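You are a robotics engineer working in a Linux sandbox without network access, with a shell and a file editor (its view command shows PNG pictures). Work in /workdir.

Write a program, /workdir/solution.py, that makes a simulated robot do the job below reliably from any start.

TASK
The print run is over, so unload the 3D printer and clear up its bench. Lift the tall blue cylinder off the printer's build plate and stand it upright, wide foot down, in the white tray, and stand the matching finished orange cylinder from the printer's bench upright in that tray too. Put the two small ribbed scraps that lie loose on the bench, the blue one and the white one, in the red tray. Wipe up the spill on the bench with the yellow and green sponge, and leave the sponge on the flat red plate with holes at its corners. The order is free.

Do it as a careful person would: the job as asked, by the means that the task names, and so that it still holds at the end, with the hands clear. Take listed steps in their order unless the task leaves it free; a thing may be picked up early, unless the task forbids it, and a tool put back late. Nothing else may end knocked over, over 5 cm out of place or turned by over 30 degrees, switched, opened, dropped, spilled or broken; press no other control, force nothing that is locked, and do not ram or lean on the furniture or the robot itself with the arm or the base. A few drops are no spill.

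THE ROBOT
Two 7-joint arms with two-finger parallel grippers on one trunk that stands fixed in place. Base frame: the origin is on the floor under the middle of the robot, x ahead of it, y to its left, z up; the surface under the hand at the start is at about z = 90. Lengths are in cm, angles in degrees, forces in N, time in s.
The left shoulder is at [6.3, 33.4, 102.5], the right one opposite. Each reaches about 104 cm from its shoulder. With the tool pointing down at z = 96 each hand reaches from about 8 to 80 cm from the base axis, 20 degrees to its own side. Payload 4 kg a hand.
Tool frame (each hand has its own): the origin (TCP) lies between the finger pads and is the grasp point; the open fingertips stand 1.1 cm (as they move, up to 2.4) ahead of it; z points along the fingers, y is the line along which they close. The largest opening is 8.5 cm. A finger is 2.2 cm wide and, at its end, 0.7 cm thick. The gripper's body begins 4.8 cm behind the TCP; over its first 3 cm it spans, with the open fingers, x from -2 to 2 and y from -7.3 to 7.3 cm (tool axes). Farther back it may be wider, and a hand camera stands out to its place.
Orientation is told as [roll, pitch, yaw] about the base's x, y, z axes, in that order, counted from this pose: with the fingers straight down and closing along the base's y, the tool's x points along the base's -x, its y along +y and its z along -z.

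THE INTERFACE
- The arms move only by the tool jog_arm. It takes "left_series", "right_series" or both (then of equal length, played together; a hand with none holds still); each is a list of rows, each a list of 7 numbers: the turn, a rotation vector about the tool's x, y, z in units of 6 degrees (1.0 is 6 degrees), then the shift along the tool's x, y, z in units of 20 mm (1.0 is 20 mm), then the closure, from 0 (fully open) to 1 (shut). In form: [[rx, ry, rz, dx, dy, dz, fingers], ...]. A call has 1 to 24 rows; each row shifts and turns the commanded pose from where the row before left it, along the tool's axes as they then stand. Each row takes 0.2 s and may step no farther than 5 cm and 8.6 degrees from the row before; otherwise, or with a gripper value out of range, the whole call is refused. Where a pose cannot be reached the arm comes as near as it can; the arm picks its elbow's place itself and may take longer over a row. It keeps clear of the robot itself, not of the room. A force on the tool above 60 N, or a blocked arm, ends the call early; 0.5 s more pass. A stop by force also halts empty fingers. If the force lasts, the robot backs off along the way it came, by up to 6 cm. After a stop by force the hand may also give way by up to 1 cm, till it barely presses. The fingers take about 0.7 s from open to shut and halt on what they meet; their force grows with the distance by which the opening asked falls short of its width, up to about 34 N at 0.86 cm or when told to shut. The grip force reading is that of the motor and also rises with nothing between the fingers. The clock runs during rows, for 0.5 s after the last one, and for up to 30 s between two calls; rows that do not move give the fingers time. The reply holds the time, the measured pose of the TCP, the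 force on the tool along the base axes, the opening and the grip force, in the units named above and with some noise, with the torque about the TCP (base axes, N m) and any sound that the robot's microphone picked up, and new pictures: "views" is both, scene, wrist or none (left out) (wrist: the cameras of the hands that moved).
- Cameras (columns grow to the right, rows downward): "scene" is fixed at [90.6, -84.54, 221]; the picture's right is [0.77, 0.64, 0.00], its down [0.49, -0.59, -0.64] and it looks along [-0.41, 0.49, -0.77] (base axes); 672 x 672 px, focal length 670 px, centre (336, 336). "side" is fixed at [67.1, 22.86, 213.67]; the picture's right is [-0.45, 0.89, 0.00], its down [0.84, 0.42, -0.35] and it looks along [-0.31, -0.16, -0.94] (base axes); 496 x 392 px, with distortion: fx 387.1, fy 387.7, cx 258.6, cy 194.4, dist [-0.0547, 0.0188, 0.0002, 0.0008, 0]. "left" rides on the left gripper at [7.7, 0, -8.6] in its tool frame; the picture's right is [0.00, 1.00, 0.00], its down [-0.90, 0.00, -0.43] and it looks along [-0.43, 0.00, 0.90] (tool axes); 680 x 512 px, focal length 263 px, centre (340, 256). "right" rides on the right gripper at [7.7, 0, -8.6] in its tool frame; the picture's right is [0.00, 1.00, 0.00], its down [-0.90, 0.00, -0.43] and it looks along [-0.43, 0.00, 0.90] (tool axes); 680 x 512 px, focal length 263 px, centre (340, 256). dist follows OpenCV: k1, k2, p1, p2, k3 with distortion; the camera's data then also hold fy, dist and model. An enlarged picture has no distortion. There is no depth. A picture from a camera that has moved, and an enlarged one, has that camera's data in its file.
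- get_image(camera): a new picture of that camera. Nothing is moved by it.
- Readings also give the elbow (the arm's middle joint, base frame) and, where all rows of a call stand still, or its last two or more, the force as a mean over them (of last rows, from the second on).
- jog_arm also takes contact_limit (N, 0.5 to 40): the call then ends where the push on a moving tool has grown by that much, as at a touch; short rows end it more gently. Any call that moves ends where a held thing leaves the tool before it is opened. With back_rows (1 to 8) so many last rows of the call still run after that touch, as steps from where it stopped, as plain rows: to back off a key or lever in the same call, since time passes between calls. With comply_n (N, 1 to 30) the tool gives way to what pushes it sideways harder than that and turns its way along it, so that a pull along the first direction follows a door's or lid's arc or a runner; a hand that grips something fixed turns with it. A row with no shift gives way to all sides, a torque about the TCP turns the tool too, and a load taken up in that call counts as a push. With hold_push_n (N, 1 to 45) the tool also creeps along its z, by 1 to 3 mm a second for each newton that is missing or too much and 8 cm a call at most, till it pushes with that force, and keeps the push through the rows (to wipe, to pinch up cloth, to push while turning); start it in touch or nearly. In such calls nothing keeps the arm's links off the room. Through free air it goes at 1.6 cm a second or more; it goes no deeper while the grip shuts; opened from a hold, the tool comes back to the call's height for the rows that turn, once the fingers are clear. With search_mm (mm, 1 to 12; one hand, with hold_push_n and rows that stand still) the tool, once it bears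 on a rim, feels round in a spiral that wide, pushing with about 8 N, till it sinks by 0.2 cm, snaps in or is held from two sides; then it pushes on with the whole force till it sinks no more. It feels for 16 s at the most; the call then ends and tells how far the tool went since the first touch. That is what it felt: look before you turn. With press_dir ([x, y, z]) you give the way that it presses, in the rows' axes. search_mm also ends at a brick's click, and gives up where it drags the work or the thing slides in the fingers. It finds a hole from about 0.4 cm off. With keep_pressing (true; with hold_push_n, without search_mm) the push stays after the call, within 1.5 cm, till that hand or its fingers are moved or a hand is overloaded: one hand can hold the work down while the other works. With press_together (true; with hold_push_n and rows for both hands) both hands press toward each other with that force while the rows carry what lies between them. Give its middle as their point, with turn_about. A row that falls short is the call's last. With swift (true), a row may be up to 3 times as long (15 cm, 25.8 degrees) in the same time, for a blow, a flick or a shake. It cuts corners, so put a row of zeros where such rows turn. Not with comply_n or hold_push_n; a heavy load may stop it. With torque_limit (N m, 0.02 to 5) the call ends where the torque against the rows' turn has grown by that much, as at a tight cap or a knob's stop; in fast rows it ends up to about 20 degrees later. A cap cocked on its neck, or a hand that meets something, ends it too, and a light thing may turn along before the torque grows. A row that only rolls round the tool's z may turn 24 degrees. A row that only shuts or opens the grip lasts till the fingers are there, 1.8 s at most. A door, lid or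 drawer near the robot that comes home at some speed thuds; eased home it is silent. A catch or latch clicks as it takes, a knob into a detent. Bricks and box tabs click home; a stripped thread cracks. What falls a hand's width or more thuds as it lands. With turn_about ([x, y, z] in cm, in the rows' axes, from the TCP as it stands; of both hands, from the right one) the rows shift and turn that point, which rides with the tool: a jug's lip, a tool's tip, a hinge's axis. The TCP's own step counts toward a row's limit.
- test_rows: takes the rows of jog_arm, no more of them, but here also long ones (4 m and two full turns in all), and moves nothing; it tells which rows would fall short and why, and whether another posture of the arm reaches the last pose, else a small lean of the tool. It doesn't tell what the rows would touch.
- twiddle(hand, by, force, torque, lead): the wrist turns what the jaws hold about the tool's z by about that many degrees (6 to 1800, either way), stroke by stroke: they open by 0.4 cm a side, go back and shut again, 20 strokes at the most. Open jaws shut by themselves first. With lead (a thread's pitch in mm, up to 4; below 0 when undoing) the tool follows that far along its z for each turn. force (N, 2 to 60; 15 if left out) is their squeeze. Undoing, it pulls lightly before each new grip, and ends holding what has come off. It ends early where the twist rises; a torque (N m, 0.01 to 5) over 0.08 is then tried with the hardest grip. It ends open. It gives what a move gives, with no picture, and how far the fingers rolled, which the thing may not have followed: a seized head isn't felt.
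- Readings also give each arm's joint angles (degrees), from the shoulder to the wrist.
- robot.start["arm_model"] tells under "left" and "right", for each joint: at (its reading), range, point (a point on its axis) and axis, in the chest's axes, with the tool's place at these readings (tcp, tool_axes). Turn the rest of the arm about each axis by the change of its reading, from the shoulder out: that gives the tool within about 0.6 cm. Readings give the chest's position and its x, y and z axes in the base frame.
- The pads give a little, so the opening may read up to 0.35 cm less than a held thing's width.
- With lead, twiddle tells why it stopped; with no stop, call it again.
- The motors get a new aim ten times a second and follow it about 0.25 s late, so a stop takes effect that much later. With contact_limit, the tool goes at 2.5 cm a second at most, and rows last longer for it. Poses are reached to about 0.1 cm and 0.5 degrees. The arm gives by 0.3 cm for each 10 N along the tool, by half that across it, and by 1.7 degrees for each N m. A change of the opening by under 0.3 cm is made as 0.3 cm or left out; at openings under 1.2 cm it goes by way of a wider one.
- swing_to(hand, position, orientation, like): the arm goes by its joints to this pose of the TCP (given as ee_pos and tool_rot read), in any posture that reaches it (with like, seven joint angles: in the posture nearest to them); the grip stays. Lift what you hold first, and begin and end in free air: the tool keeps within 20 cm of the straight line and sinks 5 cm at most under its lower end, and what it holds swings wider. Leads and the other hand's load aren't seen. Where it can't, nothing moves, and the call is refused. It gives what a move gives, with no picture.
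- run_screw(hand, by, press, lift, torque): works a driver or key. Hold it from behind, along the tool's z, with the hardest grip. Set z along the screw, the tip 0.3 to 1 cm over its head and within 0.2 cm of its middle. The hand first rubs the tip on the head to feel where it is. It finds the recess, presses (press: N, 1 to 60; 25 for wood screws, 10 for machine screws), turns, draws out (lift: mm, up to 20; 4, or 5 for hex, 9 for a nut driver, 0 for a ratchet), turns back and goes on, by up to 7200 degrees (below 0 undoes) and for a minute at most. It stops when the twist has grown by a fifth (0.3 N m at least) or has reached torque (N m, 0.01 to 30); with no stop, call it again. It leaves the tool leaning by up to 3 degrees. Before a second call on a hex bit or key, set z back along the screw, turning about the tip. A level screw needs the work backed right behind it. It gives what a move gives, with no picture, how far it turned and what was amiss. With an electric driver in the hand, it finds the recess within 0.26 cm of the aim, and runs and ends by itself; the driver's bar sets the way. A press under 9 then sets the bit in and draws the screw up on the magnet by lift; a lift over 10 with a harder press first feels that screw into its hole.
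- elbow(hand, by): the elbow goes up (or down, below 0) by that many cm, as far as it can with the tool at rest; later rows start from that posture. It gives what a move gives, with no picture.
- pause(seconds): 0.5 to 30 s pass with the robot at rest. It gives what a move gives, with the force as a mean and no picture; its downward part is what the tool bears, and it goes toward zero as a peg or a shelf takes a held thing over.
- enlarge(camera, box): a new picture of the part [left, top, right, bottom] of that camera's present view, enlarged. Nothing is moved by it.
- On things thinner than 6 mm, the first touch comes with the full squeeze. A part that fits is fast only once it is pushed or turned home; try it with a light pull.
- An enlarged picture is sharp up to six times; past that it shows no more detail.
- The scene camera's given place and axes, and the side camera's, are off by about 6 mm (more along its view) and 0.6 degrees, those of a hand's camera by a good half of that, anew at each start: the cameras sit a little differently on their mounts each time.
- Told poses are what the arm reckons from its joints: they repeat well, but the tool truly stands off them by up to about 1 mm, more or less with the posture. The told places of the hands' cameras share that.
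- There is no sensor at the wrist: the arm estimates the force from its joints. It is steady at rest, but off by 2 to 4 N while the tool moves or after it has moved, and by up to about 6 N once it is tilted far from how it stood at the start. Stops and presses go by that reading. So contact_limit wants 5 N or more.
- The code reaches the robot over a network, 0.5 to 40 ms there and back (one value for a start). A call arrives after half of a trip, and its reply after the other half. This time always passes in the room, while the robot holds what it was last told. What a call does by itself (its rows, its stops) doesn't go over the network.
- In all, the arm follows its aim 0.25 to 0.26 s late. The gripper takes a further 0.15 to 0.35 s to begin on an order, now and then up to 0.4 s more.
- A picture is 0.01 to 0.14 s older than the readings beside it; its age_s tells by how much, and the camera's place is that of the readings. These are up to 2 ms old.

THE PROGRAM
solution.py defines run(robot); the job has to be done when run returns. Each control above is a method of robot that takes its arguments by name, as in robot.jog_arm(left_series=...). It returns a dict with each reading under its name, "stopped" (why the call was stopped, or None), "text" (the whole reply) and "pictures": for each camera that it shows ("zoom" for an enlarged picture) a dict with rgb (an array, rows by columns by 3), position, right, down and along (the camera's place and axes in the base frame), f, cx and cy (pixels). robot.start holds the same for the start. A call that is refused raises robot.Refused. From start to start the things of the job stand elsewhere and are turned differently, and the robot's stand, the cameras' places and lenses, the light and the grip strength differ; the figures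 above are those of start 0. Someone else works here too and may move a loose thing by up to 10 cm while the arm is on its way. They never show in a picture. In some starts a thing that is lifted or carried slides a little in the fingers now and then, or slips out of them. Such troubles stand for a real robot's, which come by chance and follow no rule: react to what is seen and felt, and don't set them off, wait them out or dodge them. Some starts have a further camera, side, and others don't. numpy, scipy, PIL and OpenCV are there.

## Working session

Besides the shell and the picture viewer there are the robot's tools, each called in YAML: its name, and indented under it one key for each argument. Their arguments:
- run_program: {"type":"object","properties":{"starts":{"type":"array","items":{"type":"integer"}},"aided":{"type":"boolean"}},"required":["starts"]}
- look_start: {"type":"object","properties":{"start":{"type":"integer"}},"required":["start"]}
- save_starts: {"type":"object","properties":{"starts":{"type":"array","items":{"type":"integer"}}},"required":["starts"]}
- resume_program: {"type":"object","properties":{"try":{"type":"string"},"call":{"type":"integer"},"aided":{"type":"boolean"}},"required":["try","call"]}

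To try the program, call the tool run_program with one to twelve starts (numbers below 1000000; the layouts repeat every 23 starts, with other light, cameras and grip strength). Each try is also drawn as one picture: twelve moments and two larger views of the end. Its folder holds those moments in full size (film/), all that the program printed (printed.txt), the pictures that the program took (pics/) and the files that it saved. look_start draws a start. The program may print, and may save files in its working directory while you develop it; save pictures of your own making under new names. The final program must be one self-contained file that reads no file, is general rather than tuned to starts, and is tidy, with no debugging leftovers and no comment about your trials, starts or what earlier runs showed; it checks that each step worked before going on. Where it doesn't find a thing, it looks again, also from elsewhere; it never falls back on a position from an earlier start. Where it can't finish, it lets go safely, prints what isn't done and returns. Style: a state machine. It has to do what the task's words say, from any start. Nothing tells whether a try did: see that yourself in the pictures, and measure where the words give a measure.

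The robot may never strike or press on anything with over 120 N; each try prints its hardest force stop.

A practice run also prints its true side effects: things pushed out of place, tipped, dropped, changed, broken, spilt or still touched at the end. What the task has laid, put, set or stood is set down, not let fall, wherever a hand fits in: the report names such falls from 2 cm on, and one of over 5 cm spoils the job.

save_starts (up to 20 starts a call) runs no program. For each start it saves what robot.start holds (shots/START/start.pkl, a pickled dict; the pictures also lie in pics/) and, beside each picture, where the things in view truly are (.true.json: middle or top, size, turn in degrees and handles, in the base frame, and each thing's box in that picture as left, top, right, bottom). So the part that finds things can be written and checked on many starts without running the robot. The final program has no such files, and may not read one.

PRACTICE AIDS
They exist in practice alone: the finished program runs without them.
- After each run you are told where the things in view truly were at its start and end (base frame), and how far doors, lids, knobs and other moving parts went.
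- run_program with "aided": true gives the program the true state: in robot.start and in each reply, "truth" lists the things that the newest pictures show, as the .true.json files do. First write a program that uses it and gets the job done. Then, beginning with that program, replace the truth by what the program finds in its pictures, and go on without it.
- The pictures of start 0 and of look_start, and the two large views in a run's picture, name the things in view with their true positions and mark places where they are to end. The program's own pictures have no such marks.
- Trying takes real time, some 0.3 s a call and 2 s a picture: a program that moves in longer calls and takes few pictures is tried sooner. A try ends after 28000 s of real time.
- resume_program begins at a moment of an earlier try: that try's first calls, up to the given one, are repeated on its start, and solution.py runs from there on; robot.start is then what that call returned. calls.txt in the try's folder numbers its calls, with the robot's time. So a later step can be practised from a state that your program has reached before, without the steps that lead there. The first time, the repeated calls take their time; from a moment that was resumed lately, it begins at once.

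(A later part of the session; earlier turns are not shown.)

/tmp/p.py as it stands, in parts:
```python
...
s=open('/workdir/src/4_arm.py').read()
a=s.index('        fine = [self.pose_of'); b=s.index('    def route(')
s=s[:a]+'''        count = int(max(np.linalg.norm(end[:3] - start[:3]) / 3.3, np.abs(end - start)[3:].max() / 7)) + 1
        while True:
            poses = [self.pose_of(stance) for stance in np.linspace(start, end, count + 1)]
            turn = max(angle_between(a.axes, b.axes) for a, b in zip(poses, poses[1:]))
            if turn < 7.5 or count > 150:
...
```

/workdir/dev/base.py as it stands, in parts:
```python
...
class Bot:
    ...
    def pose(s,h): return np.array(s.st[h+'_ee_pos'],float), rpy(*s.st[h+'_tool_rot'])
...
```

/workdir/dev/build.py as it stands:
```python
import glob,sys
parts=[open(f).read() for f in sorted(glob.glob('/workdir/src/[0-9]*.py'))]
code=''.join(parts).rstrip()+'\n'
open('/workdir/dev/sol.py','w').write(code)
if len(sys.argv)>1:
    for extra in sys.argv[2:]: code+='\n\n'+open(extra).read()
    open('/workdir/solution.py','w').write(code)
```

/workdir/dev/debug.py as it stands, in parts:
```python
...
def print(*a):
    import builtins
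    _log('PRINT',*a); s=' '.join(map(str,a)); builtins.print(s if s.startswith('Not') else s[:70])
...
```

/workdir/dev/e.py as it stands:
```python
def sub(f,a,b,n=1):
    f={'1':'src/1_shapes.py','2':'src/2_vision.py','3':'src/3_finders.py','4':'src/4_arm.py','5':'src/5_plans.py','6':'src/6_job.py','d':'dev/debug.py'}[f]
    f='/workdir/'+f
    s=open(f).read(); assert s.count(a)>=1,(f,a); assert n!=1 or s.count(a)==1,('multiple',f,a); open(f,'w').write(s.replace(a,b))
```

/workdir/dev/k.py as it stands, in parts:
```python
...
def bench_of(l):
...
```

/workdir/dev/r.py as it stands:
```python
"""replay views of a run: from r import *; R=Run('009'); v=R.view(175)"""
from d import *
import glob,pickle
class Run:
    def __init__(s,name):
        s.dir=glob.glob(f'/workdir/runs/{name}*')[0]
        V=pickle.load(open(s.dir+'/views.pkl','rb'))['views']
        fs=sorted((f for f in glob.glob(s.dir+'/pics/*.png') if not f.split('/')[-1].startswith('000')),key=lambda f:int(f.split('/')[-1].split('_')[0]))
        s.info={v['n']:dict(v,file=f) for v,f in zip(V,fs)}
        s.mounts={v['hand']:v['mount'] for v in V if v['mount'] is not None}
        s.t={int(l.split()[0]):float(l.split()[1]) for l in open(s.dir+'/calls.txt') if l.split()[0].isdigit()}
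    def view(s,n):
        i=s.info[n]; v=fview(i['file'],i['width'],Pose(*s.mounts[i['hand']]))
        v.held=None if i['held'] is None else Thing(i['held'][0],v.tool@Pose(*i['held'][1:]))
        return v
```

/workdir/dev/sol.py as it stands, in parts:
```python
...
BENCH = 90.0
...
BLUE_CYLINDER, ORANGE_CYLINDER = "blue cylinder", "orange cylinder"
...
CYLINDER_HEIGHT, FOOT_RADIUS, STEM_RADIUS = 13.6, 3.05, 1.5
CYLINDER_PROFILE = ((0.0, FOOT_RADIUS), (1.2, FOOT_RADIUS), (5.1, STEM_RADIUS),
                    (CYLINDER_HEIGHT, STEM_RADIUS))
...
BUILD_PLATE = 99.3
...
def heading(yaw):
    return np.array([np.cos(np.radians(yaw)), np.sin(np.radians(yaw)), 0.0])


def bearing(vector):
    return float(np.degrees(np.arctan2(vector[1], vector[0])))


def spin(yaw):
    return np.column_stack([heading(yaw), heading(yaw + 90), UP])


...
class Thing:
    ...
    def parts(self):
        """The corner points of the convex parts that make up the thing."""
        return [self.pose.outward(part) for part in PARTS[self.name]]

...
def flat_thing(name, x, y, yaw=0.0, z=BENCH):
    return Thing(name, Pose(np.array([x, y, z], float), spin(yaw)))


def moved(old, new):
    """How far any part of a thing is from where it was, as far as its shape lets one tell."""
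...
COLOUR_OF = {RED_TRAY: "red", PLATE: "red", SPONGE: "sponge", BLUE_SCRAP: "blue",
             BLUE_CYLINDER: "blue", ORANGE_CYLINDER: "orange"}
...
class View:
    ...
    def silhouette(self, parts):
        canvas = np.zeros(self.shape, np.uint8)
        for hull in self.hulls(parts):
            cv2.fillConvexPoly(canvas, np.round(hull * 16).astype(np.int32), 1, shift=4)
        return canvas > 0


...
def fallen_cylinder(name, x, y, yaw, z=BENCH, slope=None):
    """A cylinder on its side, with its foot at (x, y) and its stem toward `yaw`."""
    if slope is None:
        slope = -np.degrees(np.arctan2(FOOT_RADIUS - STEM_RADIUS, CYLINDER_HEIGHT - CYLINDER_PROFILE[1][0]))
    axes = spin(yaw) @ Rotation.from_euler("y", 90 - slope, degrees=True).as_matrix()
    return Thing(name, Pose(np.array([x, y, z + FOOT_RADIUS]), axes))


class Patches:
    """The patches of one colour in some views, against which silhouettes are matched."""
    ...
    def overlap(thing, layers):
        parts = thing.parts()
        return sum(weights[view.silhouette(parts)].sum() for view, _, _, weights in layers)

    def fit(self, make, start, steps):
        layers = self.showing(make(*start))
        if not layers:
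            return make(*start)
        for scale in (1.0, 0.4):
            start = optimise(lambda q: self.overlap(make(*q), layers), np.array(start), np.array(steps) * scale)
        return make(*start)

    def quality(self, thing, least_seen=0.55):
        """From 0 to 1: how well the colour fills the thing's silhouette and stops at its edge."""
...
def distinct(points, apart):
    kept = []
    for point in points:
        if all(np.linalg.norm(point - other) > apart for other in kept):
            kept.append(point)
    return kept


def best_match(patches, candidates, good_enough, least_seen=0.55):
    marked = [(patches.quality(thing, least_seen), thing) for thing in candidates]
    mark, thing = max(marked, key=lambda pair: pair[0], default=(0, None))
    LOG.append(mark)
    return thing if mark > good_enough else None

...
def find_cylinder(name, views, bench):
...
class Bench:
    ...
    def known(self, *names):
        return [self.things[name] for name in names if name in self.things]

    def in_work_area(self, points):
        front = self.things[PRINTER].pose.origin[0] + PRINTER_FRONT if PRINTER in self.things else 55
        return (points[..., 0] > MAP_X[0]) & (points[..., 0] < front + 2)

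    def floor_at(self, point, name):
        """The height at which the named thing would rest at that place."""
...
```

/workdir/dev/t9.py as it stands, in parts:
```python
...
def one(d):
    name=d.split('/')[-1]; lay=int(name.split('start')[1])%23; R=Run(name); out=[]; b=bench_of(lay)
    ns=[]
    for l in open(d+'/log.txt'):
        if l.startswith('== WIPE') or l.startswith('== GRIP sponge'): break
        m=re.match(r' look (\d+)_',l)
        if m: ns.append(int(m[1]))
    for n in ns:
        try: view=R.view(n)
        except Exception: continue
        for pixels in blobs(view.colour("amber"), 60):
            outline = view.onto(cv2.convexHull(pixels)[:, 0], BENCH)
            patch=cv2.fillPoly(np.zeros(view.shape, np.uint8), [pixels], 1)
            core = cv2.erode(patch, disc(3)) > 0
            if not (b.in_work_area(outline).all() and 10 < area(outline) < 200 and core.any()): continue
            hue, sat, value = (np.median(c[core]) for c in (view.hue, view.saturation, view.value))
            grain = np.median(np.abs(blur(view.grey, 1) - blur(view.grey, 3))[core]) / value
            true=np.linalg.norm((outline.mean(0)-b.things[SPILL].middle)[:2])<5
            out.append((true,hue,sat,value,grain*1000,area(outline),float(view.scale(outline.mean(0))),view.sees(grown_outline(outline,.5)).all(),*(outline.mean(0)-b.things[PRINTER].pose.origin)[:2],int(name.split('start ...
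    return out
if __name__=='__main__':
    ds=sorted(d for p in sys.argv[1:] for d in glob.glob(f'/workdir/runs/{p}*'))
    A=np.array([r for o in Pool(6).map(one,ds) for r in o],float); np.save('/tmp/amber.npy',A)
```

```bash
cd /workdir && sed -n '/== REACH orange cylinder call 208/,/== INSPECT/p' runs/024_start100/log.txt | grep -v "clutter\|^PRINT\|RECOVER\|CHOOSE" | cut -c1-135 | sed 's/ j \[.*//' ; echo; sed -n '/== REACH orange/,/== FIND orange cylinder call 185/p' runs/024_start103/log.txt | head -16| grep -v "clutter\|^PRINT\|RECOVER\|CHOOSE" | cut -c1-135
```

```text
== REACH orange cylinder call 208 cpu 23
  UNTWIST right [-3, -1, 53, 71, 0, 109, 68] [ 23.06 -58.01 124.05]
  fingers 7.5 7.53
  grasp right [ 32.32 -56.49 100.6  251.53   0.     0.  ] open 7.5 room 3.0 0.5s
== GRIP orange cylinder call 214 cpu 23
 look 215_right [32, -56, 110, 251, 0, 0] w 7.53
  find orange cylinder [ 32.33 -56.46  90.  ] yaw 0 | [(0.85)]
 look 217_right [32, -56, 107, 252, 0, 0] w 7.53
  find orange cylinder [ 32.28 -56.48  90.  ] yaw 0 | [(0.86)]
  feel left 0.05 [ 32.25 -56.5  100.64]
  fingers 0 3.08
== CARRY orange cylinder call 223 cpu 23
  stop row 6 (right hand): the held thing left the tool; the commanded  [ 30.8  -46.92 116.02] w 0.0
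!! SETBACK stopped in row 6 (right hand): the held thing left the tool; the commanded pose is now the measured one
  fingers 6.0 6.05
== FIND orange cylinder call 227 cpu 24
 look 230_right [30, -16, 122, 244, 0, 0] w 6.05
  MOVED orange cylinder [ 30.85 -46.91  90.  ] yaw 12 -> [ 32.41 -59.29  90.  ] yaw 0
  find white tray [ 29.98 -13.79  90.  ] yaw 144 | [(np.float32(0.101), (1.0), (1.0), ([14, 14, 14, 14]))]
 look 233_right [29, -60, 122, 249, 0, 0] w 6.05
  find orange cylinder [ 32.63 -55.87  93.05] yaw 90 axis [-0.   -0.99 -0.12] | [(0.82)]
 look 236_right [29, -65, 115, 254, 0, 0] w 6.05
  find orange cylinder [ 32.67 -55.83  93.05] yaw 90 axis [-0.   -0.99 -0.12] | [(0.86)]
== REACH orange cylinder call 236 cpu 25
  fingers 6.5 6.55
  grasp right [ 32.66 -66.65  93.01 151.5    0.05  30.  ] open 6.5 room 3.0 0.6s
== GRIP orange cylinder call 239 cpu 25
 look 240_right [33, -67, 101, 152, 0, 30] w 6.55
  find orange cylinder None | [(0.48)]
!! SETBACK it is no longer there
== FIND orange cylinder call 241 cpu 25
 look 245_right [28, -15, 122, 159, 0, 0] w 6.55
  find white tray [ 30.38 -13.92  90.  ] yaw 145 | [(np.float32(0.099), (1.0), (1.0), ([14, 14, 14, 14]))]
 look 248_right [31, -61, 115, 168, 0, 0] w 6.55
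  find orange cylinder [ 32.78 -55.74  93.05] yaw 90 axis [-0.   -0.99 -0.12] | [(0.88)]
== REACH orange cylinder call 248 cpu 26
  fingers 6.5 6.55
  grasp right [ 32.73 -66.56  93.01 331.28   0.12  30.  ] open 6.5 room 3.0 1.1s
== GRIP orange cylinder call 250 cpu 27
 look 251_right [33, -67, 101, 331, 0, 30] w 6.55
  find orange cylinder [ 32.5  -55.8   93.05] yaw 90 axis [-0.   -0.99 -0.12] | [(0.92)]
 look 253_right [32, -67, 99, 331, 1, 30] w 6.55
  find orange cylinder [ 32.62 -55.74  93.05] yaw 90 axis [-0.01 -0.99 -0.12] | [(0.93)]
  feel left 0.05 [ 32.6  -66.58  92.99]
  fingers 0 3.08
  stop row 4 (right hand): the held thing left the tool; the commanded  [ 32.55 -66.56  98.12] w 0.0
!! SETBACK stopped in row 4 (right hand): the held thing left the tool; the commanded pose is now the measured one
  fingers 6.0 6.08
== FIND orange cylinder call 261 cpu 27
 look 265_right [33, -14, 122, 324, 0, 0] w 6.08
  find white tray [ 29.8  -14.26  90.  ] yaw 144 | [(np.float32(0.1), (1.0), (1.0), ([14, 14, 14, 14]))]
 look 268_right [32, -66, 121, 311, 0, 0] w 6.08
  find orange cylinder [ 32.44 -56.3   93.05] yaw 91 axis [ 0.01 -0.99 -0.12] | [(0.78)]
== REACH orange cylinder call 268 cpu 28
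  fingers 6.5 6.55
  grasp right [ 32.55 -67.11  93.01 152.33  -0.31  30.  ] open 6.5 room 3.0 2.9s
== GRIP orange cylinder call 272 cpu 31
 look 273_right [33, -67, 101, 152, 0, 30] w 6.55
  find orange cylinder None | [(0.46)]
!! SETBACK it is no longer there
== FIND orange cylinder call 274 cpu 31
 look 278_right [28, -15, 122, 159, 0, 0] w 6.55
  find white tray [ 30.44 -13.88  90.  ] yaw 144 | [(np.float32(0.1), (1.0), (1.0), ([14, 14, 14, 14]))]
 look 281_right [31, -62, 115, 169, 0, 0] w 6.55
  find orange cylinder [ 32.75 -56.07  93.05] yaw 90 axis [-0.   -0.99 -0.12] | [(0.86)]
== REACH orange cylinder call 281 cpu 32
  fingers 6.5 6.55
  grasp right [ 32.73 -66.89  93.01 331.52   0.07  30.  ] open 6.5 room 3.0 2.9s
== GRIP orange cylinder call 283 cpu 35
 look 284_right [33, -67, 101, 331, 1, 30] w 6.55
  find orange cylinder [ 32.44 -56.05  93.05] yaw 91 axis [ 0.01 -0.99 -0.12] | [(0.92)]
 look 286_right [32, -67, 99, 332, 0, 30] w 6.55
  find orange cylinder [ 32.48 -56.06  93.05] yaw 90 axis [ 0.   -0.99 -0.12] | [(0.93)]
  feel left 0.07 [ 32.49 -66.88  93.08]
  fingers 0 3.08
== CARRY orange cylinder call 292 cpu 35
  place ([25.3, -9.5, 101.1, 215.5, 33.3, -57.9], 2.66, 1.8) 0.5s
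 look 296_right [25, -10, 108, 215, 34, -58] w 3.08
  in hand (array([0., 0., 0.]), array([0., 0., 0.])) [0.8  0.83]
== SET_DOWN orange cylinder call 296 cpu 35
  feel left 0.04 [ 25.24  -9.49 102.33]
  stop row 13 (right hand): the force on the tool changed by as much as [ 25.23  -9.5  101.13] w 3.08
  feel left 1.5 [ 25.23  -9.5  101.13]
  fingers 6.0 6.08
== CHECK orange cylinder call 300 cpu 35
 look 303_right [25, -14, 122, 214, 0, 0] w 6.08
  find orange cylinder [ 25.76 -10.4   90.38] yaw 0 | [(0.83)]
== INSPECT orange cylinder call 303 cpu 36

== REACH orange cylinder call 171 cpu 18
  fingers 7.5 7.53
  grasp right [ 24.33 -48.42 100.6  219.75   0.     0.  ] open 7.5 room 3.0 0.5s
== GRIP orange cylinder call 174 cpu 19
 look 175_right [24, -48, 110, 219, 0, 0] w 7.53 j [45, -28, 51, 106, 22, 92, 3]
  find orange cylinder [ 24.49 -48.32  90.  ] yaw 0 | [(0.87)]
 look 177_right [24, -48, 107, 220, 0, 0] w 7.53 j [45, -28, 54, 112, 22, 86, 3]
  find orange cylinder [ 24.5  -48.34  90.  ] yaw 0 | [(0.9)]
  feel left 0.04 [ 24.51 -48.3  100.62]
  fingers 0 3.08
  stop row 7 (right hand): the held thing left the tool; the commanded  [ 24.58 -48.37 110.07] w 0.0
!! SETBACK stopped in row 7 (right hand): the held thing left the tool; the commanded pose is now the measured one
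  fingers 6.0 6.08
```

```bash
cd /workdir && cat > /tmp/t.py <<'EOF'
import sys; sys.path.insert(0,'/workdir/dev')
from r import *
R=Run('024_start100'); o=[]
for n,q in ((240,(32.67,-55.83,270)),(273,(32.44,-56.3,271))):
    v=R.view(n); t=fallen_cylinder(ORANGE_CYLINDER,*q); P=Patches([v],'orange')
    f=P.fit(lambda x,y,u: fallen_cylinder(ORANGE_CYLINDER,x,y,10*u),(q[0],q[1],q[2]/10),(.6,.6,.4))
    print([round(P.quality(x,l),2) for x in(t,f) for l in(.2,.4,.55)],moved(t,f))
    im=(np.clip(v.rgb*0.7,0,1)**.7*255).astype(np.uint8)[...,::-1].copy()
    for m,c in((v.clear,(255,255,0)),(v.silhouette(t.parts()),(0,255,0)),(P.layers[0][1],(255,0,255))):
        cv2.drawContours(im,cv2.findContours(m.astype(np.uint8),cv2.RETR_LIST,cv2.CHAIN_APPROX_NONE)[0],-1,c,1)
    o.append(im[150:512,140:540])
cv2.imwrite('/tmp/a.png',np.hstack(o))
EOF
python3 /tmp/t.py
```

```text
[0.77, 0.77, 0.77, 0.82, 0.82, 0.82] 0.5198434922001605
[0.73, 0.73, 0.73, 0.79, 0.79, 0.79] 0.6645028320133762
```

View /tmp/a.png

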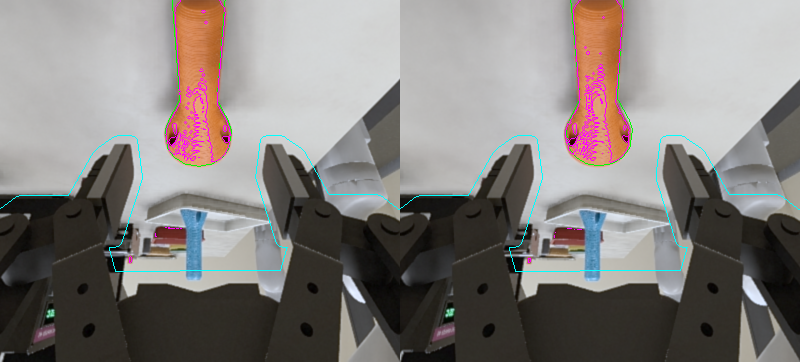

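```bash
cd /workdir && cat > /tmp/ed.py <<'EOF'
import sys; sys.path.insert(0,'/workdir/dev')
from e import sub
sub('3','''def fallen_cylinder(name, x, y, yaw, z=BENCH, slope=None):
    """A cylinder on its side, with its foot at (x, y) and its stem toward `yaw`."""
    if slope is None:
        slope = -np.degrees(np.arctan2(FOOT_RADIUS - STEM_RADIUS, CYLINDER_HEIGHT - CYLINDER_PROFILE[1][0]))
    axes = spin(yaw) @ Rotation.from_euler("y", 90 - slope, degrees=True).as_matrix()
''','''def fallen_cylinder(name, x, y, yaw, z=BENCH):
    """A cylinder on its side, with its foot at (x, y) and its stem toward `yaw`."""
    slope = np.degrees(np.arctan2(FOOT_RADIUS - STEM_RADIUS, CYLINDER_HEIGHT - CYLINDER_PROFILE[1][0]))
    axes = spin(yaw) @ Rotation.from_euler("y", 90 + slope, degrees=True).as_matrix()
''')
sub('3','''    patches = Patches(views, COLOUR_OF[name])
    standing, fallen = [], []
    for last in bench.known(name):
        floor = bench.floor_at(last.middle, name)
        refitted = patches.fit(lambda x, y: flat_thing(name, x, y, 0, floor), last.pose.origin[:2], (0.6, 0.6))
        if moved(last, refitted) < 5 and best_match(patches, [refitted], 0.8, least_seen=0.4):
            return refitted
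    for level in (BENCH, BUILD_PLATE):
        for heart in distinct(patches.hearts(level + 2, 1.4, 4.5), 3):
            floor = bench.floor_at(heart, name)
            if abs(floor - level) > 3 or (level == BENCH and not bench.in_work_area(heart)):
                continue
            standing.append(patches.fit(lambda x, y: flat_thing(name, x, y, 0, floor), heart[:2], (1.2, 1.2)))
            fallen.append((heart, floor))
    if any(patches.quality(thing, least_seen=0.2) > 0.72 for thing in standing):
        return best_match(patches, standing, 0.72)
    candidates = []
    for heart, floor in fallen:
        def make(x, y, turn):
            return fallen_cylinder(name, x, y, 10 * turn, floor)
        starts = [(*(heart - 2 * heading(10 * turn))[:2], turn) for turn in range(0, 36, 2)]
        start = max(starts, key=lambda q: patches.overlap(make(*q), patches.layers))
        candidates.append(patches.fit(make, start, (1.2, 1.2, 1.0)))
    return best_match(patches, candidates, 0.65)
''','''    """A cylinder, on its foot or on its side; the first guess is that it is as it was."""
    patches = Patches(views, COLOUR_OF[name])

    def standing(point, step):
        floor = bench.floor_at(point, name)
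        return patches.fit(lambda x, y: flat_thing(name, x, y, 0, floor), point[:2], (step, step))

    def lying(point, guesses, step):
        floor = bench.floor_at(point, name)

        def make(x, y, turn):
            return fallen_cylinder(name, x, y, 10 * turn, floor)
        starts = [(*foot[:2], yaw / 10) for foot, yaw in guesses]
        start = max(starts, key=lambda q: patches.overlap(make(*q), patches.layers))
        return patches.fit(make, start, (step, step, 0.8 * step))

    for last in bench.known(name):
        as_it_lay = [(last.pose.origin, bearing(last.pose.axes[:, 2]))]
        refitted = standing(last.middle, 0.6) if last.upright else lying(last.middle, as_it_lay, 0.6)
        near, good_enough = (5, 0.8) if last.upright else (2, 0.72)
        if moved(last, refitted) < near and best_match(patches, [refitted], good_enough, least_seen=0.4):
            return refitted
    hearts = [heart for level in (BENCH, BUILD_PLATE) for heart in distinct(patches.hearts(level + 2, 1.3, 4.5), 3)
              if abs(bench.floor_at(heart, name) - level) < 3 and (level > BENCH or bench.in_work_area(heart))]
    upright = [standing(heart, 1.2) for heart in hearts]
    if any(patches.quality(thing, least_seen=0.2) > 0.72 for thing in upright):
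        return best_match(patches, upright, 0.72)
    shifts = [(back * heading(yaw), yaw) for back in (2, 6, 10) for yaw in range(0, 360, 20)]
    fallen = [lying(heart, [(heart - shift, yaw) for shift, yaw in shifts], 1.2) for heart in hearts]
    return best_match(patches, upright + fallen, 0.65)
''')
sub('4','''    lifts = sorted(itertools.product((0, 3, 6, 10, 15, 21), (0, 7, -7, 14)), key=lambda p: p[0] + abs(p[1]) / 2)
''','''    lifts = sorted(itertools.product((0, 3, 6, 10, 15, 21), (0, 7, -7, 14, -14)), key=lambda p: p[0] + abs(p[1]) / 3)
''')
EOF
python3 /tmp/ed.py; python3 dev/build.py x dev/debug.py
cat > dev/t10.py <<'EOF'
"""replay all cylinder finds of recorded runs, with and without the last pose"""
from r import *
from k import bench_of
import re
from multiprocessing import Pool
def one(d):
    name=d.split('/')[-1]; lay=int(name.split('start')[1])%23; R=Run(name); out=[]; n=None; st=''; last={}
    for l in open(d+'/log.txt'):
        if l.startswith('=='): st=l.split()[1]
        m=re.match(r' look (\d+)_',l)
        if m: n=int(m[1])
        m=re.match(r'  find (\w+ cylinder) (None|\[.*?\])(?: yaw \S+ axis (\[.*?\]))?',l)
        if m and st!='SURVEY':
            f=lambda s:np.array(s[1:-1].split(),float)
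            old=None if m[2]=='None' else (fallen_cylinder(m[1],*f(m[2])[:2],bearing(f(m[3])),f(m[2])[2]-3.05) if m[3] else flat_thing(m[1],*f(m[2])[:2],0,f(m[2])[2]))
            for prior in (0,1):
                b=bench_of(lay); del b.things[m[1]]
                if prior and m[1] not in last: continue
                if prior: b.things[m[1]]=last[m[1]]
                t=find_cylinder(m[1],[R.view(n)],b)
                out.append((name,n,st,m[1],prior,old and (old.pose.origin,old.upright),t and (t.pose.origin,t.upright),old and t and moved(old,t)))
            if old: last[m[1]]=old
    return out
if __name__=='__main__':
    ds=sorted(d for p in sys.argv[1:] for d in glob.glob(f'/workdir/runs/{p}*'))
    res=[r for o in Pool(6).map(one,ds) for r in o]
    for r in res:
        if r[-1] is None or r[-1]>0.8: print(*[str(x).replace('array','').replace('np.','') for x in r[:-1]],r[-1] and round(r[-1],1))
    print(len(res))
EOF
python3 dev/t10.py 022 023 024_start10 | cut -c1-170
```

```text
022_start17 167 GRIP blue cylinder 0 (([84.95, 17.82, 99.3 ]), True_) None None
022_start17 169 GRIP blue cylinder 0 (([83.74, 17.83, 99.3 ]), True_) None None
022_start18 200 GRIP blue cylinder 0 (([80.02,  7.86, 99.3 ]), True_) None None
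022_start19 152 GRIP blue cylinder 0 (([ 79.42, -37.43,  99.3 ]), True_) None None
022_start19 154 GRIP blue cylinder 0 (([ 78.74, -37.23,  99.3 ]), True_) None None
022_start25 144 GRIP blue cylinder 0 (([84.98,  7.77, 99.3 ]), True_) None None
023_start23 252 GRIP blue cylinder 0 (([79.44,  2.98, 99.3 ]), True_) None None
023_start23 338 FIND orange cylinder 0 None None None
023_start23 338 FIND orange cylinder 1 None None None
023_start23 341 FIND orange cylinder 0 None None None
023_start23 341 FIND orange cylinder 1 None None None
023_start23 344 FIND orange cylinder 0 None None None
023_start23 344 FIND orange cylinder 1 None None None
023_start23 347 FIND orange cylinder 0 None None None
023_start23 347 FIND orange cylinder 1 None None None
023_start23 350 FIND orange cylinder 0 None None None
023_start23 350 FIND orange cylinder 1 None None None
023_start23 353 FIND orange cylinder 0 None None None
023_start23 353 FIND orange cylinder 1 None None None
023_start23 356 FIND orange cylinder 0 None None None
023_start23 356 FIND orange cylinder 1 None None None
023_start23 359 FIND orange cylinder 0 None None None
023_start23 359 FIND orange cylinder 1 None None None
023_start23 364 FIND orange cylinder 0 None None None
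023_start23 364 FIND orange cylinder 1 None None None
023_start23 367 FIND orange cylinder 0 None None None
023_start23 367 FIND orange cylinder 1 None None None
023_start23 370 FIND orange cylinder 0 None None None
023_start23 370 FIND orange cylinder 1 None None None
023_start23 373 FIND orange cylinder 0 None None None
023_start23 373 FIND orange cylinder 1 None None None
023_start23 427 FIND orange cylinder 0 None None None
023_start23 427 FIND orange cylinder 1 None None None
023_start23 430 FIND orange cylinder 0 None None None
023_start23 430 FIND orange cylinder 1 None None None
023_start23 433 FIND orange cylinder 0 None None None
023_start23 433 FIND orange cylinder 1 None None None
023_start23 436 FIND orange cylinder 0 None None None
023_start23 436 FIND orange cylinder 1 None None None
023_start23 439 FIND orange cylinder 0 None None None
023_start23 439 FIND orange cylinder 1 None None None
023_start23 442 FIND orange cylinder 0 None None None
023_start23 442 FIND orange cylinder 1 None None None
023_start23 446 FIND orange cylinder 0 None None None
023_start23 446 FIND orange cylinder 1 None None None
023_start23 449 FIND orange cylinder 0 None None None
023_start23 449 FIND orange cylinder 1 None None None
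023_start23 455 FIND orange cylinder 0 None None None
023_start23 455 FIND orange cylinder 1 None None None
023_start23 458 FIND orange cylinder 0 None None None
023_start23 458 FIND orange cylinder 1 None None None
023_start23 461 FIND orange cylinder 0 None None None
023_start23 461 FIND orange cylinder 1 None None None
023_start23 464 FIND orange cylinder 0 None None None
023_start23 464 FIND orange cylinder 1 None None None
023_start23 472 FIND orange cylinder 0 None None None
023_start23 472 FIND orange cylinder 1 None None None
023_start23 475 FIND orange cylinder 0 None None None
023_start23 475 FIND orange cylinder 1 None None None
023_start23 478 FIND orange cylinder 0 None None None
023_start23 478 FIND orange cylinder 1 None None None
023_start23 481 FIND orange cylinder 0 None None None
023_start23 481 FIND orange cylinder 1 None None None
023_start23 484 FIND orange cylinder 0 None None None
023_start23 484 FIND orange cylinder 1 None None None
023_start23 487 FIND orange cylinder 0 None None None
023_start23 487 FIND orange cylinder 1 None None None
023_start23 490 FIND orange cylinder 0 None None None
023_start23 490 FIND orange cylinder 1 None None None
023_start23 493 FIND orange cylinder 0 None None None
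023_start23 493 FIND orange cylinder 1 None None None
023_start23 499 FIND orange cylinder 0 None None None
023_start23 499 FIND orange cylinder 1 None None None
023_start23 502 FIND orange cylinder 0 None None None
023_start23 502 FIND orange cylinder 1 None None None
023_start23 505 FIND orange cylinder 0 None None None
023_start23 505 FIND orange cylinder 1 None None None
023_start23 508 FIND orange cylinder 0 None None None
023_start23 508 FIND orange cylinder 1 None None None
023_start29 253 GRIP blue cylinder 0 (([84.37, 12.61, 99.3 ]), True_) None None
023_start29 255 GRIP blue cylinder 0 (([83.86, 12.73, 99.3 ]), True_) None None
023_start31 350 GRIP orange cylinder 0 None (([ 28.1 , -49.3 ,  93.05]), False_) None
023_start31 350 GRIP orange cylinder 1 None (([ 28.1 , -49.3 ,  93.05]), False_) None
023_start32 233 GRIP blue cylinder 0 (([84.68,  2.9 , 99.3 ]), True_) (([85.62,  2.86, 99.3 ]), True_) 0.9
024_start100 181 GRIP blue cylinder 0 (([79.64,  7.68, 99.3 ]), True_) None None
024_start100 183 GRIP blue cylinder 0 (([78.65,  7.8 , 99.3 ]), True_) None None
024_start100 240 GRIP orange cylinder 0 None (([ 32.69, -55.32,  93.05]), False_) None
024_start100 240 GRIP orange cylinder 1 None (([ 32.68, -55.32,  93.05]), False_) None
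024_start100 273 GRIP orange cylinder 0 None (([ 32.6 , -55.64,  93.05]), False_) None
024_start100 273 GRIP orange cylinder 1 None (([ 32.59, -55.64,  93.05]), False_) None
024_start102 191 GRIP blue cylinder 0 (([80.74,  2.85, 99.3 ]), True_) None None
024_start102 193 GRIP blue cylinder 0 (([78.7,  2.8, 99.3]), True_) None None
024_start103 144 GRIP blue cylinder 0 (([79.73,  7.81, 99.3 ]), True_) None None
024_start103 146 GRIP blue cylinder 0 (([78.67,  7.81, 99.3 ]), True_) None None
024_start103 198 GRIP orange cylinder 0 (([ 25.26, -55.55,  93.05]), False_) (([ 25.13, -53.21,  93.05]), False_) 24.6
024_start103 198 GRIP orange cylinder 1 (([ 25.26, -55.55,  93.05]), False_) (([ 25.12, -53.21,  93.05]), False_) 24.6
024_start105 173 GRIP blue cylinder 0 (([84.93,  7.92, 99.3 ]), True_) None None
024_start105 175 GRIP blue cylinder 0 (([83.83,  7.86, 99.3 ]), True_) None None
024_start106 150 GRIP blue cylinder 0 (([79.53, 12.86, 99.3 ]), True_) None None
024_start106 152 GRIP blue cylinder 0 (([78.29, 12.86, 99.3 ]), True_) None None
024_start108 146 GRIP blue cylinder 0 (([89.15,  7.64, 99.3 ]), True_) (([90.22,  7.62, 99.3 ]), True_) 1.1
024_start108 146 GRIP blue cylinder 1 (([89.15,  7.64, 99.3 ]), True_) (([90.26,  7.6 , 99.3 ]), True_) 1.1
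024_start108 148 GRIP blue cylinder 0 (([88.84,  7.72, 99.3 ]), True_) None None
534
```

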